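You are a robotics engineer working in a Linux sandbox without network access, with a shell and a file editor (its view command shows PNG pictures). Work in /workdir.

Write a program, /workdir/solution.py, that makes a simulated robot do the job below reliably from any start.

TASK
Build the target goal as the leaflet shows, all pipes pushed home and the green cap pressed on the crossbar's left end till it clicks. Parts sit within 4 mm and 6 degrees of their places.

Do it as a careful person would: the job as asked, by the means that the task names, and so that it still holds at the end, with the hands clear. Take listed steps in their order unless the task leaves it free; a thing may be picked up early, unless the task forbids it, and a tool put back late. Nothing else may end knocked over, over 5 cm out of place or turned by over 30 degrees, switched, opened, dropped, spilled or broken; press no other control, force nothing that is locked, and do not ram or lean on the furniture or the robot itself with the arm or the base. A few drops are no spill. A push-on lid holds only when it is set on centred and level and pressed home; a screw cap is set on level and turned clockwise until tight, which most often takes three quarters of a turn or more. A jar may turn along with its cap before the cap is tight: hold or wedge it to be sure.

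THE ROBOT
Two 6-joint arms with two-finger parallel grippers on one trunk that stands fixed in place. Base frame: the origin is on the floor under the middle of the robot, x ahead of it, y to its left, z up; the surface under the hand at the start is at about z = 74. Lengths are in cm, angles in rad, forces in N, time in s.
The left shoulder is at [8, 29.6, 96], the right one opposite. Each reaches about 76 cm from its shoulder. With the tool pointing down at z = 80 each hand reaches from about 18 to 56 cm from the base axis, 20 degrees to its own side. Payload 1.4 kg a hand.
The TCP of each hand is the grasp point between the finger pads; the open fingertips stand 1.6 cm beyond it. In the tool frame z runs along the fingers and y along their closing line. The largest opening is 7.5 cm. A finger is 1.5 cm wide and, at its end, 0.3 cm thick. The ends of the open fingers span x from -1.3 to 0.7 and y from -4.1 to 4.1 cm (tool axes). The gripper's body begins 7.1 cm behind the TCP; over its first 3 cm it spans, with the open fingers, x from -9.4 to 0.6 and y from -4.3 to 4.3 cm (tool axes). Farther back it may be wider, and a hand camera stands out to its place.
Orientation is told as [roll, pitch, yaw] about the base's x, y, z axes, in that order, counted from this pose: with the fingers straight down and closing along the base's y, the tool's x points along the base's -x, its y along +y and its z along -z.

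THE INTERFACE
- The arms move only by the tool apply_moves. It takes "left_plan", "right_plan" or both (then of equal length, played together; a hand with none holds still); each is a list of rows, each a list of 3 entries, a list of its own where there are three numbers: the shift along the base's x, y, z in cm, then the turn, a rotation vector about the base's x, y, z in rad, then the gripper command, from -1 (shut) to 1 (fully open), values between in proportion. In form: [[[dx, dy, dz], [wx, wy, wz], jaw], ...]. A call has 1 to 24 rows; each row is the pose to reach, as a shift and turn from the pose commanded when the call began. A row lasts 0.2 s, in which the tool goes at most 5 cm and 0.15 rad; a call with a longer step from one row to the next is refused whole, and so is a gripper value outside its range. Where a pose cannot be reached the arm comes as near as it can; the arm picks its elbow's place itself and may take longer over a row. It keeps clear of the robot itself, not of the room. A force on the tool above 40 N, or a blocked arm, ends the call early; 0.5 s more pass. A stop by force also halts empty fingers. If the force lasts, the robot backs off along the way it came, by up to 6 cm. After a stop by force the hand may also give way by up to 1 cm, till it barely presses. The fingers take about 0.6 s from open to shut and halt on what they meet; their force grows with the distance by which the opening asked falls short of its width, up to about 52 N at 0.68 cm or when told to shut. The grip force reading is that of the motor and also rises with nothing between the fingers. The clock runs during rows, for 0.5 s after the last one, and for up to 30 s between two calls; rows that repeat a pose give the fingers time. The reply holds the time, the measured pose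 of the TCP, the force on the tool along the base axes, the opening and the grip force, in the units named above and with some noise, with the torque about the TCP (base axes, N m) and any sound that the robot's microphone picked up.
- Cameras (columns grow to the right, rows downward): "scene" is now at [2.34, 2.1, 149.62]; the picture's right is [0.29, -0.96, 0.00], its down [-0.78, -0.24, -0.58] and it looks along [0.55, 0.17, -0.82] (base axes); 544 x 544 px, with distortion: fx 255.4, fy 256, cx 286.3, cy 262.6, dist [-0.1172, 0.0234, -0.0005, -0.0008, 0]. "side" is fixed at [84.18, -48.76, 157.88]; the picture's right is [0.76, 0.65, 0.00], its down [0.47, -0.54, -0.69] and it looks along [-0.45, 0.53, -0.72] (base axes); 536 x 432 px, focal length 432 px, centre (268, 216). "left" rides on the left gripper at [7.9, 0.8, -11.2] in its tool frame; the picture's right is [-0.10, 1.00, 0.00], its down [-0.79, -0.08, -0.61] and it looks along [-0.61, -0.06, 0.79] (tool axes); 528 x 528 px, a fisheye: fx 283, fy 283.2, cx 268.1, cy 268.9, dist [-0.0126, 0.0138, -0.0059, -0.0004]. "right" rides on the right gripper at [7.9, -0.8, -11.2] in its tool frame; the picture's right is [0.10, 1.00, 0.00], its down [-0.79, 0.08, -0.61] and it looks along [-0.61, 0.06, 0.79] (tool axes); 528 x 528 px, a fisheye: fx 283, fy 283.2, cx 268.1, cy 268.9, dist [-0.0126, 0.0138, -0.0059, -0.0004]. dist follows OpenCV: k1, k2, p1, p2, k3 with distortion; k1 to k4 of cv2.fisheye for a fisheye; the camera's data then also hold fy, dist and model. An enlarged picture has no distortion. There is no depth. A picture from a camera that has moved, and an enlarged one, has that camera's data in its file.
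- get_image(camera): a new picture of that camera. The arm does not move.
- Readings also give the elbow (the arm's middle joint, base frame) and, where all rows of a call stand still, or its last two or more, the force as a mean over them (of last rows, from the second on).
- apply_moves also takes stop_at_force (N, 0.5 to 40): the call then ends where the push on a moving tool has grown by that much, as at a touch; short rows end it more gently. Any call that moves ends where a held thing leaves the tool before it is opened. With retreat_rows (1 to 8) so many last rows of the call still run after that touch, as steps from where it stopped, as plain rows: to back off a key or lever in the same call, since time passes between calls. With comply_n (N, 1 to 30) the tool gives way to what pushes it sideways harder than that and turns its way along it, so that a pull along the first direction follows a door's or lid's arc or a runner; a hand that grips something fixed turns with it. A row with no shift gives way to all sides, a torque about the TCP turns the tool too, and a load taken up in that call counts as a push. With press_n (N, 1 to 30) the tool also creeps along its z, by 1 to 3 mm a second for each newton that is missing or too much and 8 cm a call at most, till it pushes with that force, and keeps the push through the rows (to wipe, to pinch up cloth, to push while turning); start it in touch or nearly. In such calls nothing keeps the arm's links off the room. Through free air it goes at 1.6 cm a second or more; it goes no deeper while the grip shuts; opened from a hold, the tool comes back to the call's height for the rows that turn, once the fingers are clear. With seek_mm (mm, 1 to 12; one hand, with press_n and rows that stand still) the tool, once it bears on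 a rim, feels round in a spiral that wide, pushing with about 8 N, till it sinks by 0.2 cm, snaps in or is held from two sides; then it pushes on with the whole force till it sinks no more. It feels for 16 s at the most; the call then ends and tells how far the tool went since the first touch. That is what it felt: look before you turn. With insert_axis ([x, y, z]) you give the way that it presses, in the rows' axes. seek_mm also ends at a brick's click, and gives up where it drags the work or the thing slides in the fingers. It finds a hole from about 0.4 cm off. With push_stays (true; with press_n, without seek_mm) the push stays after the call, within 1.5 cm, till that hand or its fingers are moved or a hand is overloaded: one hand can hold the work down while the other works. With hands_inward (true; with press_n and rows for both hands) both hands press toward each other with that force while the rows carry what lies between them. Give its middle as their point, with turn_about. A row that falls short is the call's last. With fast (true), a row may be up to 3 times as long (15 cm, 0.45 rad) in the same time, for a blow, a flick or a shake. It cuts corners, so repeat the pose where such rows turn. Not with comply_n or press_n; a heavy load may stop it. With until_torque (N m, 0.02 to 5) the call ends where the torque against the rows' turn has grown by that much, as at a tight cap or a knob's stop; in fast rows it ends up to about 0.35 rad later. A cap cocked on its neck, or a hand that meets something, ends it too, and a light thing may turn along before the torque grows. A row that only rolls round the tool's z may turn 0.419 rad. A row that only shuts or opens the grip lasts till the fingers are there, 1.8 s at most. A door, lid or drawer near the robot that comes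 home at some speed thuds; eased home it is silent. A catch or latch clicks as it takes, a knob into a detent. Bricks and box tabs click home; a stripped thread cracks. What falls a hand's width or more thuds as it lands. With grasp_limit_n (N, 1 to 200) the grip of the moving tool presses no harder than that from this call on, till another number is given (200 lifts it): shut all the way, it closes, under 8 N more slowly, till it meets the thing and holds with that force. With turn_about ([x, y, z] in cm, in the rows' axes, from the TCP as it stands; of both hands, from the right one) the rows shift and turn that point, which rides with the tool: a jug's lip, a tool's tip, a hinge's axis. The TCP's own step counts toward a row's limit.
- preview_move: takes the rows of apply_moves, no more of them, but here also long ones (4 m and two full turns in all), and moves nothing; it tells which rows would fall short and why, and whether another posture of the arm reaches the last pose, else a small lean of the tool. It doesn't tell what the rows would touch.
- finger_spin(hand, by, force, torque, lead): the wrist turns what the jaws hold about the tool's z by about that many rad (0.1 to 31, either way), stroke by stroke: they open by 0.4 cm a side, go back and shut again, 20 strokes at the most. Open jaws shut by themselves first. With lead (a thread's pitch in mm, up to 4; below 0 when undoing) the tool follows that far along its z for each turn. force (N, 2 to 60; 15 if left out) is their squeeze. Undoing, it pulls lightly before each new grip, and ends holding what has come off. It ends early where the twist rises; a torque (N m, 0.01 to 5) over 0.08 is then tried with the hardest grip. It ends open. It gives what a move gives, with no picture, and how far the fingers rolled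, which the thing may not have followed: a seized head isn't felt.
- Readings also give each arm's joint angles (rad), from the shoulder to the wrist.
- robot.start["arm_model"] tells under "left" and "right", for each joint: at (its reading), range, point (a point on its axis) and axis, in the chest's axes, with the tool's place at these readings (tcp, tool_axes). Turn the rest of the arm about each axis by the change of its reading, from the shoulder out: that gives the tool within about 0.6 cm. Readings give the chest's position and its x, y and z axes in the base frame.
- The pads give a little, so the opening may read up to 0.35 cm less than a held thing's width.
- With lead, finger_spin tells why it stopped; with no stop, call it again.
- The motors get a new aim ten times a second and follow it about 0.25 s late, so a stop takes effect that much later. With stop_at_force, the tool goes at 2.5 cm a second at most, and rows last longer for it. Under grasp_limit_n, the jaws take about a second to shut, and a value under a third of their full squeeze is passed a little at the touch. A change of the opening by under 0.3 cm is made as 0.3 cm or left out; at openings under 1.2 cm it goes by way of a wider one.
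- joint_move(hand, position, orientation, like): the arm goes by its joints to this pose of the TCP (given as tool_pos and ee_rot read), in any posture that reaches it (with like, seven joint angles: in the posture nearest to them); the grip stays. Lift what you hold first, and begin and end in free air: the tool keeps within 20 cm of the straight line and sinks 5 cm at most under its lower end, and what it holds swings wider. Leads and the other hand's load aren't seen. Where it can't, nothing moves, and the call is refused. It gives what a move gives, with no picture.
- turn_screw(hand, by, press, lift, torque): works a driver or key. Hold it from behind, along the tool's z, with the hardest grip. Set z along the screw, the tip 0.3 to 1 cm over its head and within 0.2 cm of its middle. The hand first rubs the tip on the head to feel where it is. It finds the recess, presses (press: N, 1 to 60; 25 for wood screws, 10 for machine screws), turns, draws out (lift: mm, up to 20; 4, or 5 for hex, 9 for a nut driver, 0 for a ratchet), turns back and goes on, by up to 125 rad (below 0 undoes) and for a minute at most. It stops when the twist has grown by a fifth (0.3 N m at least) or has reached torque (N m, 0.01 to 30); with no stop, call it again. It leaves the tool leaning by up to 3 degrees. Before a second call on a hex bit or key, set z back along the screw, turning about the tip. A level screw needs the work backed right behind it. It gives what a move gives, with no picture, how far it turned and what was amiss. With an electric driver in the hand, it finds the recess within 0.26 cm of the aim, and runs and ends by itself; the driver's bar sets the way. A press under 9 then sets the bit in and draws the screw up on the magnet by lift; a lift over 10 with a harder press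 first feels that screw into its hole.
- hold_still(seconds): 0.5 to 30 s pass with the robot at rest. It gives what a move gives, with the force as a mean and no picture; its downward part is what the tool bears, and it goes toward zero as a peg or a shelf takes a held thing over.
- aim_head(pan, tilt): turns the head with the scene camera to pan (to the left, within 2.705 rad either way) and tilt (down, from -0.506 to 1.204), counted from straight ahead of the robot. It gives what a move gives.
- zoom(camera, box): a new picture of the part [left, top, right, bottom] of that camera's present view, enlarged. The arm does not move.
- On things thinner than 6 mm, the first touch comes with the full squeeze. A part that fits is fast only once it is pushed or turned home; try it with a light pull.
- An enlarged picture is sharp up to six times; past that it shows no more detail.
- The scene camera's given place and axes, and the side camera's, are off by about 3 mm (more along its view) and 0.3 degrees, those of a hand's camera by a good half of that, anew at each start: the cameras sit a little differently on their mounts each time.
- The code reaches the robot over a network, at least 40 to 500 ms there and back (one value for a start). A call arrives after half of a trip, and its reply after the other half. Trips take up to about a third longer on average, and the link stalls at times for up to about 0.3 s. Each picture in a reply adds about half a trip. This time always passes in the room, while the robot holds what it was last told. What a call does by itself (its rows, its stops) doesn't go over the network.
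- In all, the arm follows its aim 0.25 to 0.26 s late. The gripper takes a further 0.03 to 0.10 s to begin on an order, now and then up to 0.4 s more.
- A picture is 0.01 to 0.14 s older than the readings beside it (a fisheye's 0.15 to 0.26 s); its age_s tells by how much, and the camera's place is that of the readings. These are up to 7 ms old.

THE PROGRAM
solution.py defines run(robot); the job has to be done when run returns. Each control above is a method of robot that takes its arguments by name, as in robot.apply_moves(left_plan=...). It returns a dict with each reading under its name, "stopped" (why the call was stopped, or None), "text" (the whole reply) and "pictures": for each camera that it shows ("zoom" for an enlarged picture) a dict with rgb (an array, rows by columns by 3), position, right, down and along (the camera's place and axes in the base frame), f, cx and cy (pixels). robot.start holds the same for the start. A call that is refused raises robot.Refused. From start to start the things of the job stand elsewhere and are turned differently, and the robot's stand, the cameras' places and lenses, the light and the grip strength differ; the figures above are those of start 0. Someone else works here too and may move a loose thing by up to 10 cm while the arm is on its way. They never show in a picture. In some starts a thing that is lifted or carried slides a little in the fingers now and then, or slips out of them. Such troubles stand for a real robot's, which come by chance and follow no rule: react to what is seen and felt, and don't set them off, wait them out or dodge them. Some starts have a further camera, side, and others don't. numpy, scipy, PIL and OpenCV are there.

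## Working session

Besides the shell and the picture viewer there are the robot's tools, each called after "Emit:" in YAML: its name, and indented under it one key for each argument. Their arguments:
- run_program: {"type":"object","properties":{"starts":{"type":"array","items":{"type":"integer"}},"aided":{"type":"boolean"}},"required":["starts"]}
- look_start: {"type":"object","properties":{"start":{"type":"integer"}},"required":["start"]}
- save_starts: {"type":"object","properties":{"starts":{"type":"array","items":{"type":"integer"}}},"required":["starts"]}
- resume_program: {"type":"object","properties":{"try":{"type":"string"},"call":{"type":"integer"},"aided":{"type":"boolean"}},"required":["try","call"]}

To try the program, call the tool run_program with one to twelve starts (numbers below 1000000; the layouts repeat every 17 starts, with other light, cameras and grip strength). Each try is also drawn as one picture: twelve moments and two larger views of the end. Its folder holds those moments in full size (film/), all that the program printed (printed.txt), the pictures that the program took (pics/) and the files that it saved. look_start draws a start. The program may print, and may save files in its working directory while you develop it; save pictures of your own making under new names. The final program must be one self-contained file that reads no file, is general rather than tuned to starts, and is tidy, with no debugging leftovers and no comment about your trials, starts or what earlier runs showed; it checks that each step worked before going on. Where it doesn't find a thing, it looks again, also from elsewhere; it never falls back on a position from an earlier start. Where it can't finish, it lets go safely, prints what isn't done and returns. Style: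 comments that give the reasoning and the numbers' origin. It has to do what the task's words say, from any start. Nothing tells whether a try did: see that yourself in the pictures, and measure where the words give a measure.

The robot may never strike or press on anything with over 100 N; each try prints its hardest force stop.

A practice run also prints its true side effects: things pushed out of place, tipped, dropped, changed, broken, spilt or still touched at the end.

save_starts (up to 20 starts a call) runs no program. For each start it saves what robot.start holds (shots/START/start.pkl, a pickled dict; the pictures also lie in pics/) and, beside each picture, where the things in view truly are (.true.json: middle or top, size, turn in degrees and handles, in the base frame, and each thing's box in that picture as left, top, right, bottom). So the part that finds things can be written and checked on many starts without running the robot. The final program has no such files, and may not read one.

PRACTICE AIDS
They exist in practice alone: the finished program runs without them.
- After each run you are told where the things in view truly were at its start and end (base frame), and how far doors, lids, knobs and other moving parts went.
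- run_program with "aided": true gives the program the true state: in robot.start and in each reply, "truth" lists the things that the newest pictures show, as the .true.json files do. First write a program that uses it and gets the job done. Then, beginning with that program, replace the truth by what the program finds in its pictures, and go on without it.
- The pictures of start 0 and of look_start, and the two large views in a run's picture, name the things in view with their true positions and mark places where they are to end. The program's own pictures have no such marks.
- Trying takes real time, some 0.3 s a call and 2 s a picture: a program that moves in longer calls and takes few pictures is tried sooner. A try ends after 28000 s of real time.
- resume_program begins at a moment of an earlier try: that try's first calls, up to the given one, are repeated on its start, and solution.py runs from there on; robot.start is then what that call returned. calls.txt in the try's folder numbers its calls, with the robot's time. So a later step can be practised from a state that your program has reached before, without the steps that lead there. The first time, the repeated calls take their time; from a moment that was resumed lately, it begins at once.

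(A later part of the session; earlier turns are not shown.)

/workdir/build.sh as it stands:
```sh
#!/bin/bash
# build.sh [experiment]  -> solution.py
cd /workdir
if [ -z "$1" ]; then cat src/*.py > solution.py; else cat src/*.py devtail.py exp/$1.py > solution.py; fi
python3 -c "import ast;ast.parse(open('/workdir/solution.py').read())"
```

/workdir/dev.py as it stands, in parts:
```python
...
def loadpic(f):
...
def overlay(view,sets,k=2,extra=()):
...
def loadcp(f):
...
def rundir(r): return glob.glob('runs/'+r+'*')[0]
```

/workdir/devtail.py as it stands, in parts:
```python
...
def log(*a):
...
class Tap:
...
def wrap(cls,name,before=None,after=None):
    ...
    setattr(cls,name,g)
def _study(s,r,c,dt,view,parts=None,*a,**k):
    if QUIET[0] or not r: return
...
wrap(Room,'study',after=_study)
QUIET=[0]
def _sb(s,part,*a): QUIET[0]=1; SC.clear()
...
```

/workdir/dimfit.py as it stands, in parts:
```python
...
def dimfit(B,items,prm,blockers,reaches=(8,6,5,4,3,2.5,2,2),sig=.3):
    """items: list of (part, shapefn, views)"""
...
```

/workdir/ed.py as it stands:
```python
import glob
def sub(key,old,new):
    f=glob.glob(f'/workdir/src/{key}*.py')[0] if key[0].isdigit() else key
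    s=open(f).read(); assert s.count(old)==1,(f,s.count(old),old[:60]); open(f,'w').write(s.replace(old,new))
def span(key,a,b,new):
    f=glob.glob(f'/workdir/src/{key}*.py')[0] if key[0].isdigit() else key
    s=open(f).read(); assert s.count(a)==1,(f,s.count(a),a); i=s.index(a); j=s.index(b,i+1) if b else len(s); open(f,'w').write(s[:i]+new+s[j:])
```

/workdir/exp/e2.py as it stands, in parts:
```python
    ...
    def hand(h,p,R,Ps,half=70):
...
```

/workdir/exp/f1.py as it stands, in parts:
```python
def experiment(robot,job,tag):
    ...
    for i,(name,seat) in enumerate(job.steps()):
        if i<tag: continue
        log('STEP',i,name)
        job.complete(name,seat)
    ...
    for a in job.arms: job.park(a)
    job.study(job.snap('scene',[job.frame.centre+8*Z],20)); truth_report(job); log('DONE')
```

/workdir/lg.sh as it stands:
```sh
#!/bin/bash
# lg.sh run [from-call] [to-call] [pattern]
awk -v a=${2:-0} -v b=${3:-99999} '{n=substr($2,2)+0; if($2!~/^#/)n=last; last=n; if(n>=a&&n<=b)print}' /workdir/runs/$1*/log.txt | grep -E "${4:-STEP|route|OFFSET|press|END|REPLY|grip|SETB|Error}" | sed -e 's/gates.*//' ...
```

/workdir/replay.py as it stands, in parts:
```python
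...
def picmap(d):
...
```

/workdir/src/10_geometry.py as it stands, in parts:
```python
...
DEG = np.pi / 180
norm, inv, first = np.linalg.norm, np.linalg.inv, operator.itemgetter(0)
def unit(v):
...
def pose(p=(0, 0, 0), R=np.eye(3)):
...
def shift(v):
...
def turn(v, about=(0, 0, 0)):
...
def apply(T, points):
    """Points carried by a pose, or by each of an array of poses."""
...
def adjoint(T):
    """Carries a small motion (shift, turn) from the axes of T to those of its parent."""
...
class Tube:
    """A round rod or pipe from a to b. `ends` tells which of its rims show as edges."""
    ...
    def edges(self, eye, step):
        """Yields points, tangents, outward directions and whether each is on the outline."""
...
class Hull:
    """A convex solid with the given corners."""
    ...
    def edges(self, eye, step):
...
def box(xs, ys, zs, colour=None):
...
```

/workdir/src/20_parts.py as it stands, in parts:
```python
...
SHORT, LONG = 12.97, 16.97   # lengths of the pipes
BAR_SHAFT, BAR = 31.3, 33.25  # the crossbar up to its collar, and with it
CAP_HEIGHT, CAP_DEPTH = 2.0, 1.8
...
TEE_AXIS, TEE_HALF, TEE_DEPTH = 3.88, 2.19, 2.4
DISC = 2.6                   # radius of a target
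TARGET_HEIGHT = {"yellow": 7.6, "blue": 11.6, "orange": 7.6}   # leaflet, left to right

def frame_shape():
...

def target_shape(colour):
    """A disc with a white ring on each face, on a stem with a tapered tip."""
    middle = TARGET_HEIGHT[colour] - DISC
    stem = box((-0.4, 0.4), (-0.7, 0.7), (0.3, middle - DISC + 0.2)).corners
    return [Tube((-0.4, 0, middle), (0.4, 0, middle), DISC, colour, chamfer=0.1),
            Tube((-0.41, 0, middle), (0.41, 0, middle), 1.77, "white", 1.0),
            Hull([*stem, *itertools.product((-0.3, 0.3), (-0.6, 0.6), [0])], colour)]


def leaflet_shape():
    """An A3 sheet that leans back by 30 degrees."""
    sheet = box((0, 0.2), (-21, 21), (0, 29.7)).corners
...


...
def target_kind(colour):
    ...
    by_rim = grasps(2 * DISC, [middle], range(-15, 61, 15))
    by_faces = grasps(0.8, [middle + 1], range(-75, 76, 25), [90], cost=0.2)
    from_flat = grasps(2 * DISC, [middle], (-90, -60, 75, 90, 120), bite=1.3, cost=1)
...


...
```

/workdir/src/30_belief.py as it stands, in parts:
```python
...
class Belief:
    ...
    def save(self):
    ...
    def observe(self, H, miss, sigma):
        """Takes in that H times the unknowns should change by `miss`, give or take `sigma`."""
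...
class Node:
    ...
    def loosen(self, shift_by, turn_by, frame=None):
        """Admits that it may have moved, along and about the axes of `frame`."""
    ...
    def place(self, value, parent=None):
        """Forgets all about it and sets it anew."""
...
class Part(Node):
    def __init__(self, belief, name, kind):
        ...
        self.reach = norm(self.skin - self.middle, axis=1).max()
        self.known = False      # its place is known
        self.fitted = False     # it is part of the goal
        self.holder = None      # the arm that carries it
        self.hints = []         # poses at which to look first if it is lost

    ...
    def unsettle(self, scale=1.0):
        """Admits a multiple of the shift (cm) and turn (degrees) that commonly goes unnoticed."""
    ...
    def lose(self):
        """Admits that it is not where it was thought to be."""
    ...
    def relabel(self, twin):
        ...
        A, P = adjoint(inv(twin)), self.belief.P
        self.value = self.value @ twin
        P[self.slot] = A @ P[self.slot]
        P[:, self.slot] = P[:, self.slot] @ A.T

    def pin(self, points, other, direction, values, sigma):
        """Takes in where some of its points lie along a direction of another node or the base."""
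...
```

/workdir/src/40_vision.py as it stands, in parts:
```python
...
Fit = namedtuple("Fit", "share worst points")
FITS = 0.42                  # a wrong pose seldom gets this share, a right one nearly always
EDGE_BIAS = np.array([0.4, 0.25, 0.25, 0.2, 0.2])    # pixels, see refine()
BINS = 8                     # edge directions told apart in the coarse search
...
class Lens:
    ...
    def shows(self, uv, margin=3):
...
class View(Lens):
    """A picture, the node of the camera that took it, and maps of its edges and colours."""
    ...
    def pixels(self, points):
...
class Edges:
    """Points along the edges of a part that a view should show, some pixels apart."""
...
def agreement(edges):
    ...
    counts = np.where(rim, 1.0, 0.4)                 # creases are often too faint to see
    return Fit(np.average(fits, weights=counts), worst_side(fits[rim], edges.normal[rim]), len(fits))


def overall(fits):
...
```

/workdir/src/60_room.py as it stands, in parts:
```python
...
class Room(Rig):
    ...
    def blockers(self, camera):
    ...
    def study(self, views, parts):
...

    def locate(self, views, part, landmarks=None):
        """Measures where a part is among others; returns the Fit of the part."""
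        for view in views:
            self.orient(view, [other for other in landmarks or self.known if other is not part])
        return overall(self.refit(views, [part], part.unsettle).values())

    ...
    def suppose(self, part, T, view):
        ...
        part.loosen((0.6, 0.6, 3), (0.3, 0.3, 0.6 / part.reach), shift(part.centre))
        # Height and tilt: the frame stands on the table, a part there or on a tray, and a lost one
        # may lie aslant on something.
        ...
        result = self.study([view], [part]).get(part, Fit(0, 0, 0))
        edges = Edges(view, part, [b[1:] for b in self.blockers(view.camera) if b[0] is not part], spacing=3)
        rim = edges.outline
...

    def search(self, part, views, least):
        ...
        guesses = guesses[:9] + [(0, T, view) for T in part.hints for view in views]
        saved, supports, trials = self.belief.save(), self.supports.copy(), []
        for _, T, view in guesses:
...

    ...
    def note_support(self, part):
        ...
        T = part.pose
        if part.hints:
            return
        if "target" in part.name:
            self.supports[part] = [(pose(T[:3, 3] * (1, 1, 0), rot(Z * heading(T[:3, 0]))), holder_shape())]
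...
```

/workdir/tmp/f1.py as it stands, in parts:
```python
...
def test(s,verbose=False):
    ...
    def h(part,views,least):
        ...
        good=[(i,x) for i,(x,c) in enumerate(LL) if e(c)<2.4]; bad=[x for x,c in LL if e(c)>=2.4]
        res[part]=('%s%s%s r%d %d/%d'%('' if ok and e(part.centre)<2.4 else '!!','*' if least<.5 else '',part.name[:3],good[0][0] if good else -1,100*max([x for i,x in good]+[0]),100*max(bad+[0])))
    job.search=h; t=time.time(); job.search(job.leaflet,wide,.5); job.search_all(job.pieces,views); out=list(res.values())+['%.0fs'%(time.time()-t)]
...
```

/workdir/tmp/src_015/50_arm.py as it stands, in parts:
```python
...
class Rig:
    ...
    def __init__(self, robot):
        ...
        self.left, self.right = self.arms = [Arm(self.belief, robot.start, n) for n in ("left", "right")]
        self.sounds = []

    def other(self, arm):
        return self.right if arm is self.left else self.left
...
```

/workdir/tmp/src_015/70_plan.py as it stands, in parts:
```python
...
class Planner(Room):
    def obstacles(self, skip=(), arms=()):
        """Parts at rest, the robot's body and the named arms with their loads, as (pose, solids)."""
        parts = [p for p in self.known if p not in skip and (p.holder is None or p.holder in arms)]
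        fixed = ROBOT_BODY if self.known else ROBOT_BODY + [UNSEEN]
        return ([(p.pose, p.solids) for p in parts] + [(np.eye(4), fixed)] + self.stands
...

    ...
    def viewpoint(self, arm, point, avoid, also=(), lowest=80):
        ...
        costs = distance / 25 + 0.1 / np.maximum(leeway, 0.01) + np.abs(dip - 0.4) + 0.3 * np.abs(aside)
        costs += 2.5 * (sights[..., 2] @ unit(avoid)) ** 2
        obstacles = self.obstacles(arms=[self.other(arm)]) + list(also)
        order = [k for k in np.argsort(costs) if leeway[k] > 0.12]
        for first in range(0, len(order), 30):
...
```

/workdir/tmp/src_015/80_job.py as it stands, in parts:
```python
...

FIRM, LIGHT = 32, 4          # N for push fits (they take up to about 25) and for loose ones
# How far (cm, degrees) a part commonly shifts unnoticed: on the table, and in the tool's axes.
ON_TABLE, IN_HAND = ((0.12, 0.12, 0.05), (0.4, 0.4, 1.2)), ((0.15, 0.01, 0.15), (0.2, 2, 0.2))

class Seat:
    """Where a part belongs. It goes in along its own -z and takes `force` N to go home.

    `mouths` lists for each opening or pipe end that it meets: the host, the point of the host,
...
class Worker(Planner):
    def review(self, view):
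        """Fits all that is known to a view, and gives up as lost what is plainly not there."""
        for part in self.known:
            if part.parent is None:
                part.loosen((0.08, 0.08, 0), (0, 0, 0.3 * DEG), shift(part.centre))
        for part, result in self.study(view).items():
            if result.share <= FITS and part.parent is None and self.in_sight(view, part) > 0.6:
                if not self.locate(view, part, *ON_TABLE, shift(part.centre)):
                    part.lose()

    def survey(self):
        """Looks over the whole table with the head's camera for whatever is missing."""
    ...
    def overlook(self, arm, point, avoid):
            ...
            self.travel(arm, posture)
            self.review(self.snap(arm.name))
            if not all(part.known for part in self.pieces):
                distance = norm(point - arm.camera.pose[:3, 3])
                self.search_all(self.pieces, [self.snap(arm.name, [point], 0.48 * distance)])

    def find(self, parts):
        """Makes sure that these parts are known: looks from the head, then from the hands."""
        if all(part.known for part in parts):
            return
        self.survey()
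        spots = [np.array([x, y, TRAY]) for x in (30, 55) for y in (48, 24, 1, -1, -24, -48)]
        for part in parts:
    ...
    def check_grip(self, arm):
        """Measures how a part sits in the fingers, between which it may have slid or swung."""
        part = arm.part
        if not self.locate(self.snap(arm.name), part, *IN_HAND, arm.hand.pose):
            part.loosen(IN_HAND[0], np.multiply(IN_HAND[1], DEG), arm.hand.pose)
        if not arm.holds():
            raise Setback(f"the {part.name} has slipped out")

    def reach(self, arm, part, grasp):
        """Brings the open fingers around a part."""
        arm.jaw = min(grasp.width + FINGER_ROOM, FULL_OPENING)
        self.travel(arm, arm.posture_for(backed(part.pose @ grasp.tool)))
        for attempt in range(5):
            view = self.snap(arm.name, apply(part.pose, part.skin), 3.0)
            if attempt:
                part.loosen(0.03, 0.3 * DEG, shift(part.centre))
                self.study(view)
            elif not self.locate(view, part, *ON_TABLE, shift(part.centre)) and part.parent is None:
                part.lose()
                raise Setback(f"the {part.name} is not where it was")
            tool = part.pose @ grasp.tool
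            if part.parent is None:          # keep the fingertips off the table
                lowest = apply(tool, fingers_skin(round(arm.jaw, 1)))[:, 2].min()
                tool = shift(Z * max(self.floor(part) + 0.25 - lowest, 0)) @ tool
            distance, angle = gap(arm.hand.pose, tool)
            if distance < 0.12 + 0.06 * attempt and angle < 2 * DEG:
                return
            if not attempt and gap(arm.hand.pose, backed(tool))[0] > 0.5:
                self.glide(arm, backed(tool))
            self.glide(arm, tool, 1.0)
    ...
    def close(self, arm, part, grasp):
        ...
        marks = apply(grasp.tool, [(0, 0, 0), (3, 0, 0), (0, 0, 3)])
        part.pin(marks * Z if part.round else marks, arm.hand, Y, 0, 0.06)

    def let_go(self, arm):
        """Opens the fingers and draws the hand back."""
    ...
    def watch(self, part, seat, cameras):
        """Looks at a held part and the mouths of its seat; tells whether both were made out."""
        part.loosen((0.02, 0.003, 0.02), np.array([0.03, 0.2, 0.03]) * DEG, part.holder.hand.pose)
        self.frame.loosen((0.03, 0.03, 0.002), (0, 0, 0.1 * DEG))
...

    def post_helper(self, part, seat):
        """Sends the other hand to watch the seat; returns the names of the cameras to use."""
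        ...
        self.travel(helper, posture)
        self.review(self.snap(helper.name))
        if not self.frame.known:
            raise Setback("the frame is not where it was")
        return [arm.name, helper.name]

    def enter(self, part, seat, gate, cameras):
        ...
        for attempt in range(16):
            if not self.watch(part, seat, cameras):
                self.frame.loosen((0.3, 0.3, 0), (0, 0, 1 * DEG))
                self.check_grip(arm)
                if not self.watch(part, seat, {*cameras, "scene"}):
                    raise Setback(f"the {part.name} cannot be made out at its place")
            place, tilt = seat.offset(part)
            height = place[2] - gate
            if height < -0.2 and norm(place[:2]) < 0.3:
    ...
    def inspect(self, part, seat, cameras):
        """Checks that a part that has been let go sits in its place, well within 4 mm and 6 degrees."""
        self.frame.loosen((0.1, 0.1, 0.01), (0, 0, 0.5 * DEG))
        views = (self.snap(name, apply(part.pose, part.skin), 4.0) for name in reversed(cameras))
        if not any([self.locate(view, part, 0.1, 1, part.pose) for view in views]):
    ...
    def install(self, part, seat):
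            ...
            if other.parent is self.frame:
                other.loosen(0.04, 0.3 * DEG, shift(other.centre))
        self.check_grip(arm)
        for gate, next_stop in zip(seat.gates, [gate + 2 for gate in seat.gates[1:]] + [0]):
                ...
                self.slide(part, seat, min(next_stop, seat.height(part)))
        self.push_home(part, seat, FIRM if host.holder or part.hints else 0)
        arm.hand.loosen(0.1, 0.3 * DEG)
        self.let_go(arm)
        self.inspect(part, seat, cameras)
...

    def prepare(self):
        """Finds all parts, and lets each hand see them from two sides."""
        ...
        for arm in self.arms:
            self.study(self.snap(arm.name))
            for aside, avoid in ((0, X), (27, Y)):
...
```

```bash
cd /workdir && python3 - <<'E'
from dimfit import *
Tube.chamfer=0.
def shape(colour):
    def f(p):
        m=p['mid']; stem=box((-.4,.4),(-p['w'],p['w']),(p['tl'],m-2.5)).corners
        return [Tube((-.4,0,m),(.4,0,m),2.7,colour,chamfer=p['ch']),Tube((-p['rx'],0,m),(p['rx'],0,m),p['r1'],'white',p['r0']),Hull([*stem,*itertools.product((-.4+p['ti'],.4-p['ti']),(-p['w']+p['ti'],p['w']-p['ti']),[0])],colour)]
    return f
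ims=[]
for run,n,col in (('015_start10',321,'yellow'),('015_start15',349,'orange')):
    job=loadcp(f'tmp/st_{run}_{n}.pkl'); calls,pm=picmap(rundir(run)); part=job.right.part
    prm=dict(mid=5.,w=.7,tl=.3,ch=.1,rx=.41,r1=1.8,r0=1.05,ti=.1); part.solids=shape(col)(prm)
    if n==349: part.place(loadcp('tmp/st_015_start15_336.pkl').right.part.value,job.right.hand); part.unsettle(1)
    views=[View(loadpic(pm[n+i]),job.cameras[c],job.balances[c]) for i,c in enumerate(['right','left'])]
    print(job.locate(views,part,[job.frame])); part.loosen(.3,.03); job.left.hand.loosen(.1,.003)
    bl=lambda v,p:[x[1:] for x in job.blockers(v.camera) if x[0] is not p]
    dimfit(job.belief,[(part,shape(col),views),(job.frame,lambda p:frame_shape(),views)],prm,bl,sig=.1)
    ims+=[overlay(v,[Edges(v,p,bl(v,p)) for p in (part,job.frame)],k=1) for v in views]
Image.fromarray(np.vstack([np.hstack(ims[:2]),np.hstack(ims[2:])])).save('tmp/a.png')
E
```

```text
Fit(share=np.float64(0.7671240886198455), worst=np.float64(0.29207834834425106), points=np.float64(545.0))
mid=5.006(0.067)  w=0.703(0.003)  tl=0.276(0.068)  ch=0.113(0.006)  rx=0.434(0.008)  r1=1.753(0.003)  r0=1.089(0.002)  ti=0.129(0.035) med 0.2558609882602416
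Fit(share=np.float64(0.7058157237053853), worst=np.float64(0.31352543799122534), points=np.float64(660.0))
mid=4.989(0.014)  w=0.705(0.004)  tl=0.242(0.031)  ch=0.007(0.007)  rx=0.468(0.004)  r1=1.787(0.004)  r0=1.129(0.005)  ti=0.135(0.018) med 0.3489375369018309
```

View /workdir/tmp/a.png

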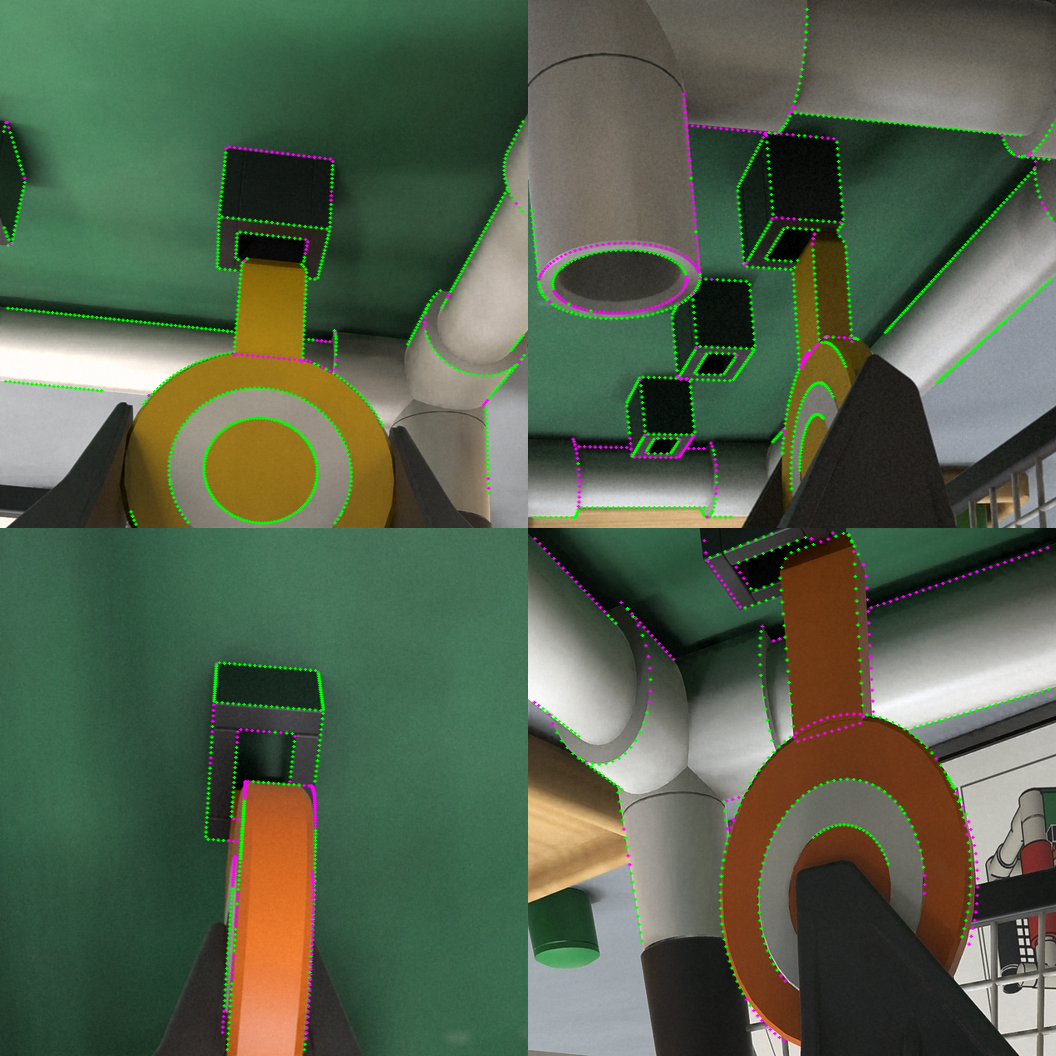

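```bash
cd /workdir && python3 - <<'E'
from ed import *
span('20','def target_shape','def leaflet_shape','''def target_shape(colour):
    """A disc with a white ring on each face, on a stem with a tapered tip."""
    middle = TARGET_HEIGHT[colour] - DISC
    stem = box((-0.4, 0.4), (-0.7, 0.7), (0.26, middle - DISC + 0.1)).corners
    tip = itertools.product((-0.27, 0.27), (-0.57, 0.57), [0])
    return [Tube((-0.4, 0, middle), (0.4, 0, middle), DISC, colour, chamfer=0.1),
            Tube((-0.43, 0, middle), (0.43, 0, middle), 1.76, "white", 1.1),
            Hull([*tip, *stem, middle * Z], colour)]


''')
sub('20','DISC = 2.6 ','DISC = 2.7 ')
sub('20','{"yellow": 7.6, "blue": 11.6, "orange": 7.6}','{"yellow": 7.7, "blue": 11.7, "orange": 7.7}')
sub('20','range(-75, 76, 25), [90], cost=0.2)','range(-75, 76, 25), [90], cost=1.5)')
E
W=140 ./lg.sh 015_start10 1451 1472 'view|grip|move'; d=runs/015_start10; python3 mont.py tmp/a.png 3 520 $(ls $d/ov_145[3-9].jpg $d/ov_146*.jpg | head -6)
```

```text
#1452 view scene f1579 crossb:79/50
#1453 move right 17 [ 26.01 -33.13 108.34] err [ 0.01 -0.1 0.04] dq [-593 -736 285 16 -143 -645] e [-8 7 -7 6 -5 -3] F [-1. 1. -1.]
#1455 move left 19 [43.67 28.85 80.34] err [-0.21 0.06 -0.12] dq [-700 405 57 180 551 244] e [-2 1 2 5 -1 2] F [ 1. -1. -1.]
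#1456 view left f283 leafle:89/72 frame:44/11 net:86/61 blackc:64/22
#1456 view left f283 crossb:90/23
#1456 view left f283 crossb:95/50
#1457 move left 5 [45.4 28.89 76.38] err [-0.22 -0.02 -0.08] dq [ -4 166 -54 -113 -2 -7] e [ 1 -2 5 1 2 4] F [ 0. -0. 0.]
#1458 view left f283 leafle:97/60 frame:53/17 net:76/23 crossb:90/49 blackc:87/51
#1459 grip left (0, 200) 2.01 53.6
#1460 move left 6 [45.22 28.87 80.63] err [-0.2 -0.03 -0.25] dq [ 0 -124 -43 167 0 0] e [1 5 2 3 0 0] F [ 0. -1. -1.]
#1461 view left f283 leafle:95/63 frame:47/14 net:78/48 blackc:71/13
#1461 view left f283 crossb:94/49
#1463 move left 27 [31.29 -4.97 91.72] err [-0.16 0.18 -0.31] dq [1065 -42 -400 499 216 -876] e [ 0 4 2 9 -6 -5] F [ 1. -0. -1.]
#1465 move right 17 [ 28.89 -23.19 90.11] err [-0.18 0.15 -0.03] dq [-225 779 483 -288 -812 1192] e [ 6 -1 2 3 3 -3] F [-1. 0. -1.]
#1466 view right f283 leafle:81/49 frame:68/47 net:77/68 yellow:25/9 orange:78/50 pad:87/48 pad:97/50 tee:76/56 greenc:86/58 blackc:64/31
#1466 view right f283 crossb:65/3
#1466 view right f283 crossb:72/17
#1467 move right 1 [ 28.97 -24.43 89.47] err [ 0.15 -0.03 0.04] dq [-64 64 -15 23 -4 -88] e [ 1 -1 -3 -1 0 12] F [ 0. 0. -0.]
#1468 move right 5 [ 29.03 -20.9 86.69] err [-0.1 0.03 0.06] dq [ 149 25 119 -299 -50 202] e [ 0 -2 1 6 0 -1] F [-1. 0. -1.]
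#1469 view right f283 frame:71/21 net:79/73 yellow:37/5 blueta:0/5 pad:94/47 pad:100/50 crossb:76/35 tee:64/30 greenc:80/38
#1470 grip right (0, 200) 2.04 54.1
#1471 grip left (0, 200) 2.01 54.3
#1472 grip right (3.84,) 3.84 0.0
```

View /workdir/tmp/a.png

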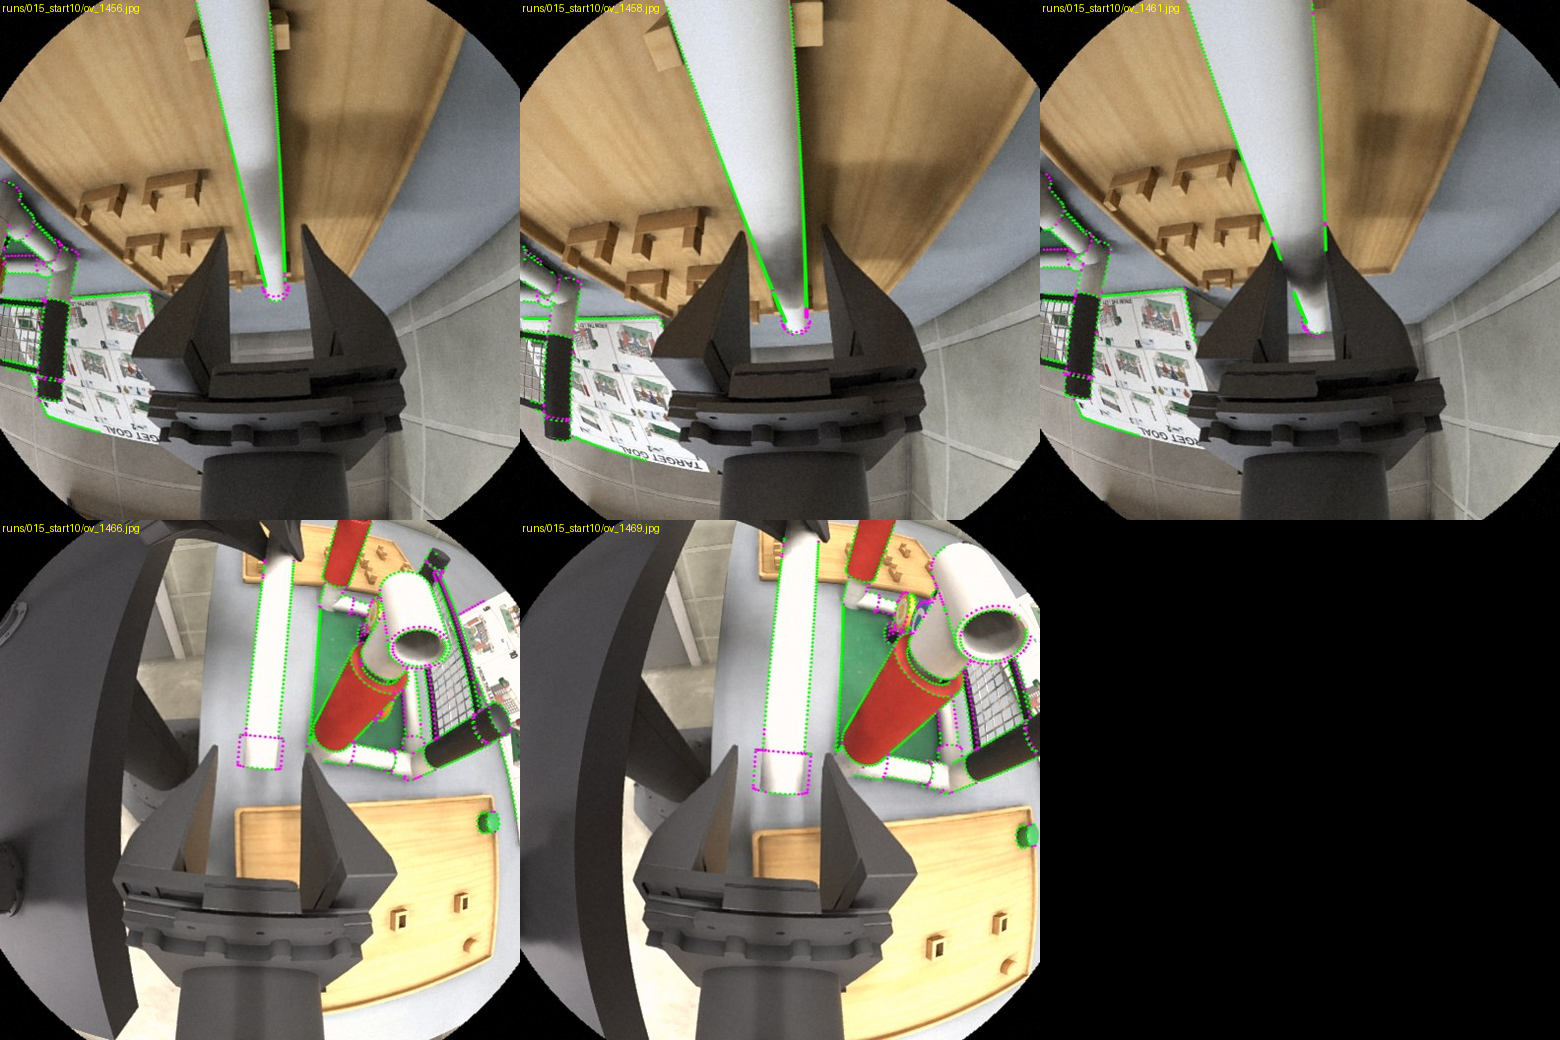

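```bash
cd /workdir && python3 - <<'E'
from ed import *
sub('40','''    return Fit(np.average(fits, weights=counts), worst''','''    if edges.part.is_pipe:       # only the last 2 cm show at which end the crossbar has its collar
        rim = rim & (np.abs(edges.points[:, 2] - edges.part.middle[2]) > edges.part.middle[2] - 2)
    return Fit(np.average(fits, weights=counts), worst''')
span('60','''        # Height and tilt: the frame''','''        edges = Edges(view, part, [b[1:]''','''        # The frame stands on the table, a part there or on a tray, and a lost one on anything.
        height, tilt = (0.9 if part.hints else 0.3, 0.01) if part.kind.grasps else (0.08, 1e-4)
        motion = adjoint(shift(-part.centre)) @ part.motion()
        self.belief.observe(motion[2:5], np.zeros(3), (height, tilt, tilt))
        part.known = True
        if part.hints and part.kind.grasps:      # it may lie aslant
            results = self.refit([view], [part], lambda k: part.loosen(0, k * DEG * (X + Y), shift(part.centre)))
        else:
            self.note_support(part)
            results = self.study([view], [part])
        result = results.get(part, Fit(0, 0, 0))
''')
sub('60','''        if part.hints:
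            return
        if "target"''','''        if "target"''')
sub('70','''        parts = [p for p in self.known if p not in skip and (p.holder is None or p.holder in arms)]
''','''        parts = [p for p in self.parts if p.known or p.hints]       # a lost part may still be there
        parts = [p for p in parts if p not in skip and (p.holder is None or p.holder in arms)]
''')
sub('70','''        costs += 2.5 * (sights[..., 2] @ unit(avoid)) ** 2
''','''        costs += 2.5 * (sights[..., 2] @ unit(avoid)) ** 2
        costs += self.setbacks * np.cos(2 * yaw + 4 * dip + self.rng.uniform(0, 7)) / 4     # try elsewhere
''')
sub('50','''        self.sounds = []
''','''        self.sounds = []
        self.setbacks = 0        # in the present step
''')
span('80','''# How far (cm, degrees) a part''','''

class Seat''','')
span('80','    def review(self','    def survey(','''    def review(self, view):
        """Checks in a view from the head that things are where they were."""
        for part, result in self.orient(view, self.known).items():
            if result.share <= FITS and part.parent is None and self.in_sight(view, part) > 0.6:
                if overall(self.refit([view], [part], part.unsettle).values()).share <= FITS:
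                    part.lose()

''')
sub('80','''            self.review(self.snap(arm.name))
''','''            self.orient(self.snap(arm.name), self.known)
''')
sub('80','''        if all(part.known for part in parts):
            return
        self.survey()
''','''        if not all(part.known for part in self.pieces):
            self.survey()
''')
span('80','''        part = arm.part
        if not self.locate(self.snap(arm.name), part, *IN''','    def reach(','''        if not arm.holds():
            raise Setback(f"the {arm.part.name} has slipped out")
        arm.part.unsettle(0.5)
        self.locate([self.snap(arm.name)], arm.part)

''')
span('80','''            view = self.snap(arm.name, apply(part.pose, part.skin), 3.0)''','''                part.lose()
                raise Setback(f"the {part.name} is not where it was")''','''            if self.measure(part, [arm.name]).share < ABSENT and not (attempt or part.parent):
''')
sub('80','''    def reach(self''','''    def measure(self, part, cameras):
        """Looks at the whole of a part, and returns its Fit."""
        part.unsettle(0.5)
        return self.locate([self.snap(name, apply(part.pose, part.skin), 3.5) for name in cameras], part)

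    def reach(self''')
sub('40','''EDGE_BIAS =''','''ABSENT = 0.25                # below this share a part just isn't there
EDGE_BIAS =''')
sub('80','''        part.pin(marks * Z if part.round else marks, arm.hand, Y, 0, 0.06)
''','''        part.pin(marks * Z if part.round else marks, arm.hand, Y, 0, 0.06)
        part.as_grasped = part.value
''')
sub('30','''        self.hints = [] ''','''        self.as_grasped = self.value     # its pose in that arm's hand when the fingers closed
        self.hints = [] ''')
sub('30','''        self.value = self.value @ twin
''','''        self.value, self.as_grasped = self.value @ twin, self.as_grasped @ twin
''')
span('80','''        part.loosen((0.02, 0.003, 0.02)''','    def post_helper','''        goal = [other for other in self.known if other.fitted]
        for other in goal[1:]:
            other.unsettle(0.3)
        views = [self.snap(name, mouth + np.outer((-2, 4), seat.pose[:3, 2]), 2.5)
                 for name, mouth in itertools.product(cameras, seat.mouths)]
        seen = [other for view in views for other, result in self.orient(view, goal).items() if result.share > FITS]
        result = overall(self.refit(views, [part], part.unsettle).values())
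        return result.points and result.share > FITS and any(host in seen for host in seat.hosts)

''')
sub('60','''    def locate(self, views, part, landmarks=None):''','''    def locate(self, views, part):''')
sub('60','landmarks or self.known','self.known')
sub('80','''        self.review(self.snap(helper.name))
        if not self.frame.known:
            raise Setback("the frame is not where it was")
''','''        self.orient(self.snap(helper.name), self.known)
''')
span('80','''            if not self.watch(part, seat, cameras):''','''            place, tilt = seat.offset(part)
            height''','''            if not self.watch(part, seat, cameras):
                part.place(part.as_grasped, arm.hand)
                part.unsettle(2)
                if not self.watch(part, seat, cameras):
                    raise Setback(f"the {part.name} cannot be made out at its place")
''')
span('80','''        self.frame.loosen((0.1, 0.1, 0.01), (0, 0, 0.5 * DEG))
        views''','''            part.lose()
            raise Setback(f"the {part.name} is not where it was put")''','''        part.loosen(0.1, 1 * DEG)
        if self.measure(part, cameras).share < ABSENT:
''')
sub('80','''                other.loosen(0.04, 0.3 * DEG, shift(other.centre))
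''','''                other.unsettle()
''')
sub('80','''        self.push_home(part, seat, FIRM if host.holder or part.hints else 0)
        arm.hand.loosen(0.1, 0.3 * DEG)
''','''        self.push_home(part, seat, FIRM if host.holder or self.setbacks else 0)
        arm.hand.loosen(0.1, 0.3 * DEG)
        self.measure(part, cameras)
        if seat.height(part) > 0.5:
            raise Setback(f"the {part.name} does not go home")
''')
span('80','''            part = arm.part
            if part and part.holder is arm and not part.fitted:''','    def prepare','''            part = arm.part
            if part and part.holder is arm and not part.fitted:
                self.grip(arm, 0, part.kind.squeeze)
                if arm.holds():
                    if not seat.engages(part) and norm(seat.offset(part)[0] - seat.gates[0] * Z) < 2:
                        self.glide(arm, shift(2.5 * seat.pose[:3, 2]) @ arm.hand.pose)
                    continue
                part.lose()
                part.hints.append(seat.pose)
            if arm.jaw == 0:
                self.let_go(arm)

    def complete(self, name, seat):
        """Carries out one step, trying again after each setback."""
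        like = [part for part in self.parts if part.name == name and not part.fitted]
        for self.setbacks in range(TRIES):
            try:
                if self.setbacks:
                    self.recover(seat)
                self.review(self.snap("scene", [part.centre for part in self.pieces], 10))
                self.find([self.frame] + like)
                return self.install(min(like, key=lambda p: (not p.holder, norm(p.centre - seat.mouths[0]))), seat)
            except (Setback, self.robot.Refused):
                if self.setbacks == TRIES - 1:
                    raise

''')
sub('80','''FIRM, LIGHT = 32''','''TRIES = 4                    # for each step
FIRM, LIGHT = 32''')
sub('80','''self.study(self.snap(arm.name))''','''self.orient(self.snap(arm.name), self.known)''')
sub('20','31.3, 33.25','31.3, 33.35')
# dev logging
span('devtail.py','def _study(','QUIET=[0]','''def _refit(s,r,c,dt,views,parts,*a,**k):
    if QUIET[0] or not r: return
    cams=[[n for n,c in s.cameras.items() if c is v.camera][0] for v in views]
    log('  view',*['%s%d'%(c[0],v.f[0]) for c,v in zip(cams,views)],'n%d'%(NS[0]-c),' '.join('%s:%d/%d'%(p.name.replace(' ','')[:6],v[0]*100,v[1]*100) for p,v in r.items()))
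    for view in views:
        b=s.blockers(view.camera)
        if len(parts)==1 or view.f[0]<300 or cams[0]=='scene': Image.fromarray(overlay(view,[Edges(view,p,[x[1:] for x in b if x[0] is not p]) for p in s.known if view.shows(view.pixels(apply(p.pose,p.skin))).any()])).save('ov_%04d.jpg'%view.n,quality=88)
NS=[0]
wrap(Room,'study',before=lambda *a:NS.__setitem__(0,NS[0]+1))
wrap(Room,'refit',before=lambda *a:NS[0],after=_refit)
wrap(Room,'snap',after=lambda s,r,*a,**k:setattr(r,'n',Tap.n))
''')
sub('exp/f1.py',"job.study(job.snap('scene',[job.frame.centre+8*Z],20))","job.review(job.snap('scene',[job.frame.centre+8*Z],20))")
sub('tmp/f1.py',"part.name[:3],good","part.name[:3]+(' z%+.0f %s'%(part.pose[0,2],np.array([x for x,c in L]).round(2)) if part.name=='crossbar' else ''),good")
E
(python3 - 17 20 21 22 24 < tmp/f1.py > tmp/o1.txt 2>&1 &  python3 - 28 29 30 32 33 < tmp/f1.py > tmp/o2.txt 2>&1; wait); cat tmp/o1.txt tmp/o2.txt | sed -e 's/ r0//g' -e 's/lea[^|]*| fra[^|]*|//'
```

```text
17  *net 57/37 | *yel 43/0 | blu 60/0 | *ora 51/0 | pad 94/41 | *pad 56/37 | sho 78/54 | sho 75/54 | cro z-1 [0.69 0.   0.   0.79 0.   0.   0.   0.48 0.   0.78] 78/48 | lon 76/0 | lon 75/0 | *tee 56/32 | *tee 51/31 | gre 93/25 | bla 78/50 | bla r6 65/50 | 123s
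20  net 71/37 | *yel 41/0 | blu 61/0 | *ora 44/0 | pad 94/0 | pad 89/0 | sho 86/53 | sho 84/53 | cro z-1 [0.69 0.68 0.   0.   0.   0.   0.78 0.77 0.   0.78] 77/0 | lon 79/0 | lon 77/25 | *tee 48/38 | *tee 43/23 | gre 93/30 | bla 93/42 | bla 93/0 | 108s
21  net 77/32 | *yel 53/0 | blu 61/0 | *ora 50/0 | pad 95/95 | pad 94/0 | sho 86/37 | sho 75/53 | cro z-1 [0.69 0.66 0.77 0.82 0.   0.   0.   0.5  0.   0.82] 82/50 | lon 77/0 | lon 69/0 | *tee 45/19 | *tee 44/28 | gre 93/0 | bla 93/0 | bla 93/0 | 112s
22  net 84/43 | *yel 47/0 | blu 61/0 | *ora 53/0 | pad 95/0 | pad 94/0 | sho 81/35 | sho 80/54 | cro z-1 [0.66 0.79 0.63 0.67 0.   0.   0.   0.   0.   0.83] 79/0 | lon 70/0 | lon 67/40 | *tee 45/27 | *tee 44/27 | gre 84/0 | bla 94/0 | bla 93/0 | 112s
24  net 81/23 | yel 64/0 | blu 78/0 | ora 61/0 | pad 70/0 | pad 87/0 | sho 90/52 | sho 88/55 | cro z-1 [0.7  0.69 0.   0.   0.   0.81 0.8  0.   0.   0.81] 80/0 | lon 86/49 | lon 83/50 | *tee 55/0 | *tee 52/0 | gre 92/0 | bla 93/41 | bla 93/42 | 109s
28  net 82/21 | *yel 51/0 | blu 74/0 | *ora 50/0 | pad 95/0 | pad 93/0 | sho 78/54 | sho 84/54 | cro z-1 [0.68 0.79 0.59 0.69 0.   0.   0.   0.   0.   0.79] 79/0 | lon 73/0 | lon 69/0 | *tee 54/25 | *tee 50/29 | gre 94/27 | bla 94/44 | bla 94/44 | 110s
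29  net 80/42 | yel 64/0 | blu 71/0 | ora 62/0 | *pad 38/0 | *pad 42/0 | sho 84/54 | sho 76/55 | cro z-1 [0.68 0.76 0.   0.   0.   0.   0.48 0.44 0.   0.76] 76/48 | lon 81/0 | lon 78/41 | tee 67/37 | tee 64/38 | gre 89/0 | bla 93/59 | bla 93/59 | 101s
30  net 83/0 | *yel 53/0 | blu 72/0 | *ora 51/0 | pad 95/0 | pad 94/0 | sho 85/54 | sho 84/55 | cro z-1 [0.68 0.7  0.   0.81 0.   0.   0.83 0.   0.45 0.82] 82/44 | lon 77/0 | lon 72/15 | tee 59/0 | *tee 56/27 | gre 94/34 | bla 94/29 | bla 92/35 | 104s
32  net 87/39 | *yel 51/0 | blu 64/0 | *ora 53/0 | pad 95/0 | pad 95/0 | sho 81/53 | sho 81/53 | cro z-1 [0.67 0.64 0.   0.73 0.5  0.   0.   0.48 0.48 0.73] 73/48 | lon 73/0 | lon 73/0 | *tee 53/30 | *tee 50/30 | gre 91/0 | bla 94/0 | bla 94/0 | 109s
33  net 80/0 | *yel 54/0 | blu 72/17 | *ora 56/0 | pad 94/0 | pad 93/0 | sho 87/53 | sho 80/54 | cro z-1 [0.69 0.69 0.   0.   0.83 0.   0.   0.81 0.   0.83] 83/0 | lon 81/0 | lon 73/43 | *tee 57/0 | *tee 53/36 | gre 93/30 | bla 94/41 | bla 93/43 | 106s
```

```bash
cd /workdir && python3 - <<'E'
from ed import *
sub('60','''        saved, supports, trials = ''','''        if part.name == "crossbar":
            guesses += [(0, T @ turn(Y * np.pi, part.middle), view) for _, T, view in guesses[:2]]
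        saved, supports, trials = ''')
s=open('exp/f1.py').read()
s=s.replace("        if i<tag: continue\n","        if i<tag or name not in('long pipe','tee','crossbar','green cap'): continue\n")
s='''_si=Seat.__init__
Seat.__init__=lambda s,f,m,*a,**k:_si(s,f,m,*a,**k) if m else None
TRIES=3
'''+s
open('exp/f2.py','w').write(s)
E
./build.sh f2
```

```text
(no output)
```

Emit:
run_program:
  starts: [7,15]
  aided: true

```text
start 7: the program ran to its end; ended at 333 s after 153 calls; force stops 0; side effects: goal post is still touched; picture: runs/016_start7/film.png
truly, at the start (base frame, cm): goal frame middle [58.7, -6.1, 76.9], turned -90.0 degrees; long pipe middle [46.3, 22.6, 76.9], turned -90.0 degrees; short pipe middle [64.8, 22.6, 76.9], turned -90.0 degrees; post pad middle [39.6, 34.8, 80.1], turned 162.0 degrees; tee fitting middle [41.8, -28.0, 77.3], turned -90.0 degrees; slip cap middle [58.7, -32.5, 75.7], turned 1.0 degrees; long pipe middle [46.3, 17.1, 76.9], turned -90.0 degrees; short pipe middle [64.8, 17.1, 76.9], turned -90.0 degrees; post pad middle [44.8, 42.0, 79.5], turned -136.0 degrees; tee fitting middle [49.3, -28.0, 77.3], turned -90.0 degrees; slip cap middle [64.9, -29.4, 75.7], turned -173.0 degrees; net panel middle [54.8, -43.5, 78.6], turned 0.0 degrees; yellow target middle [54.8, -36.5, 78.4], turned -90.0 degrees; blue target middle [64.8, -36.5, 80.4], turned -90.0 degrees; orange target middle [44.8, -36.5, 78.4], turned -90.0 degrees; crossbar middle [54.8, 28.1, 76.9], turned -90.0 degrees
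truly, at the end (base frame, cm): goal frame middle [58.7, -6.1, 76.9], turned -90.0 degrees; long pipe middle [52.6, -18.6, 85.4], turned 59.0 degrees; short pipe middle [64.8, 22.7, 76.9], turned -90.0 degrees; post pad middle [39.7, 35.1, 80.1], turned 162.0 degrees; tee fitting middle [41.8, -28.0, 77.3], turned -90.0 degrees; slip cap middle [58.7, -32.5, 75.7], turned 1.0 degrees; long pipe middle [52.8, 6.5, 85.4], turned 138.0 degrees; short pipe middle [64.8, 17.2, 76.9], turned -90.0 degrees; post pad middle [44.8, 42.0, 79.5], turned -136.0 degrees; tee fitting middle [49.3, -28.0, 77.3], turned -90.0 degrees; slip cap middle [64.9, -29.4, 75.7], turned -173.0 degrees; net panel middle [54.8, -43.5, 78.6], turned 0.0 degrees; yellow target middle [54.8, -36.5, 78.4], turned -90.0 degrees; blue target middle [64.8, -36.5, 80.4], turned -90.0 degrees; orange target middle [44.8, -36.5, 78.4], turned -90.0 degrees; crossbar middle [54.8, 28.2, 76.9], turned -90.0 degrees
^^^^^^^^^
  File "solution.py", line 1203, in send
    raise Setback(reply["stopped"] or "the arm fell short")
<run_path>.Setback: the arm fell short

start 15: the program ran to its end; ended at 813 s after 473 calls; force stops 0; side effects: goal bar is still touched; picture: runs/016_start15/film.png
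truly, at the start (base frame, cm): goal frame middle [44.0, -4.6, 76.9], turned -102.0 degrees; long pipe middle [26.3, 22.6, 76.9], turned -90.0 degrees; short pipe middle [44.8, 22.6, 76.9], turned -90.0 degrees; post pad middle [39.5, 40.4, 79.5], turned -161.0 degrees; tee fitting middle [21.8, -28.0, 77.3], turned -90.0 degrees; slip cap middle [36.3, -28.0, 75.7], turned -90.0 degrees; long pipe middle [26.3, 17.1, 76.9], turned -90.0 degrees; short pipe middle [44.8, 17.1, 76.9], turned -90.0 degrees; post pad middle [41.8, 33.5, 80.1], turned -90.0 degrees; tee fitting middle [29.3, -28.0, 77.3], turned -90.0 degrees; slip cap middle [42.3, -28.0, 75.7], turned -90.0 degrees; net panel middle [38.5, -52.9, 78.0], turned 1.0 degrees; yellow target middle [34.8, -36.5, 78.4], turned -90.0 degrees; blue target middle [44.8, -36.5, 80.4], turned -90.0 degrees; orange target middle [24.8, -36.5, 78.4], turned -90.0 degrees; crossbar middle [34.8, 28.1, 76.9], turned -90.0 degrees
truly, at the end (base frame, cm): goal frame middle [48.0, -11.2, 77.8], turned -74.0 degrees; long pipe middle [45.7, -24.3, 87.2], turned 173.0 degrees; short pipe middle [44.8, 22.6, 76.9], turned -90.0 degrees; post pad middle [39.5, 40.4, 79.5], turned -161.0 degrees; tee fitting middle [45.8, -23.7, 96.6], turned -122.0 degrees; slip cap middle [37.1, -28.7, 75.7], turned -92.0 degrees; long pipe middle [38.6, -0.4, 85.7], turned -140.0 degrees; short pipe middle [44.8, 17.1, 76.9], turned -90.0 degrees; post pad middle [41.8, 33.6, 80.1], turned -90.0 degrees; tee fitting middle [38.4, 0.0, 94.5], turned -76.0 degrees; slip cap middle [43.1, -28.9, 75.7], turned -92.0 degrees; net panel middle [38.5, -52.9, 78.0], turned 1.0 degrees; yellow target middle [35.4, -37.2, 78.4], turned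 -92.0 degrees; blue target middle [46.1, -38.2, 80.4], turned -93.0 degrees; orange target middle [25.4, -36.8, 78.4], turned -92.0 degrees; crossbar middle [49.4, -43.2, 96.2], turned 15.0 degrees
1978, in enter
    raise Setback(f"the {part.name} cannot be made out at its place")
<run_path>.Setback: the crossbar cannot be made out at its place
```

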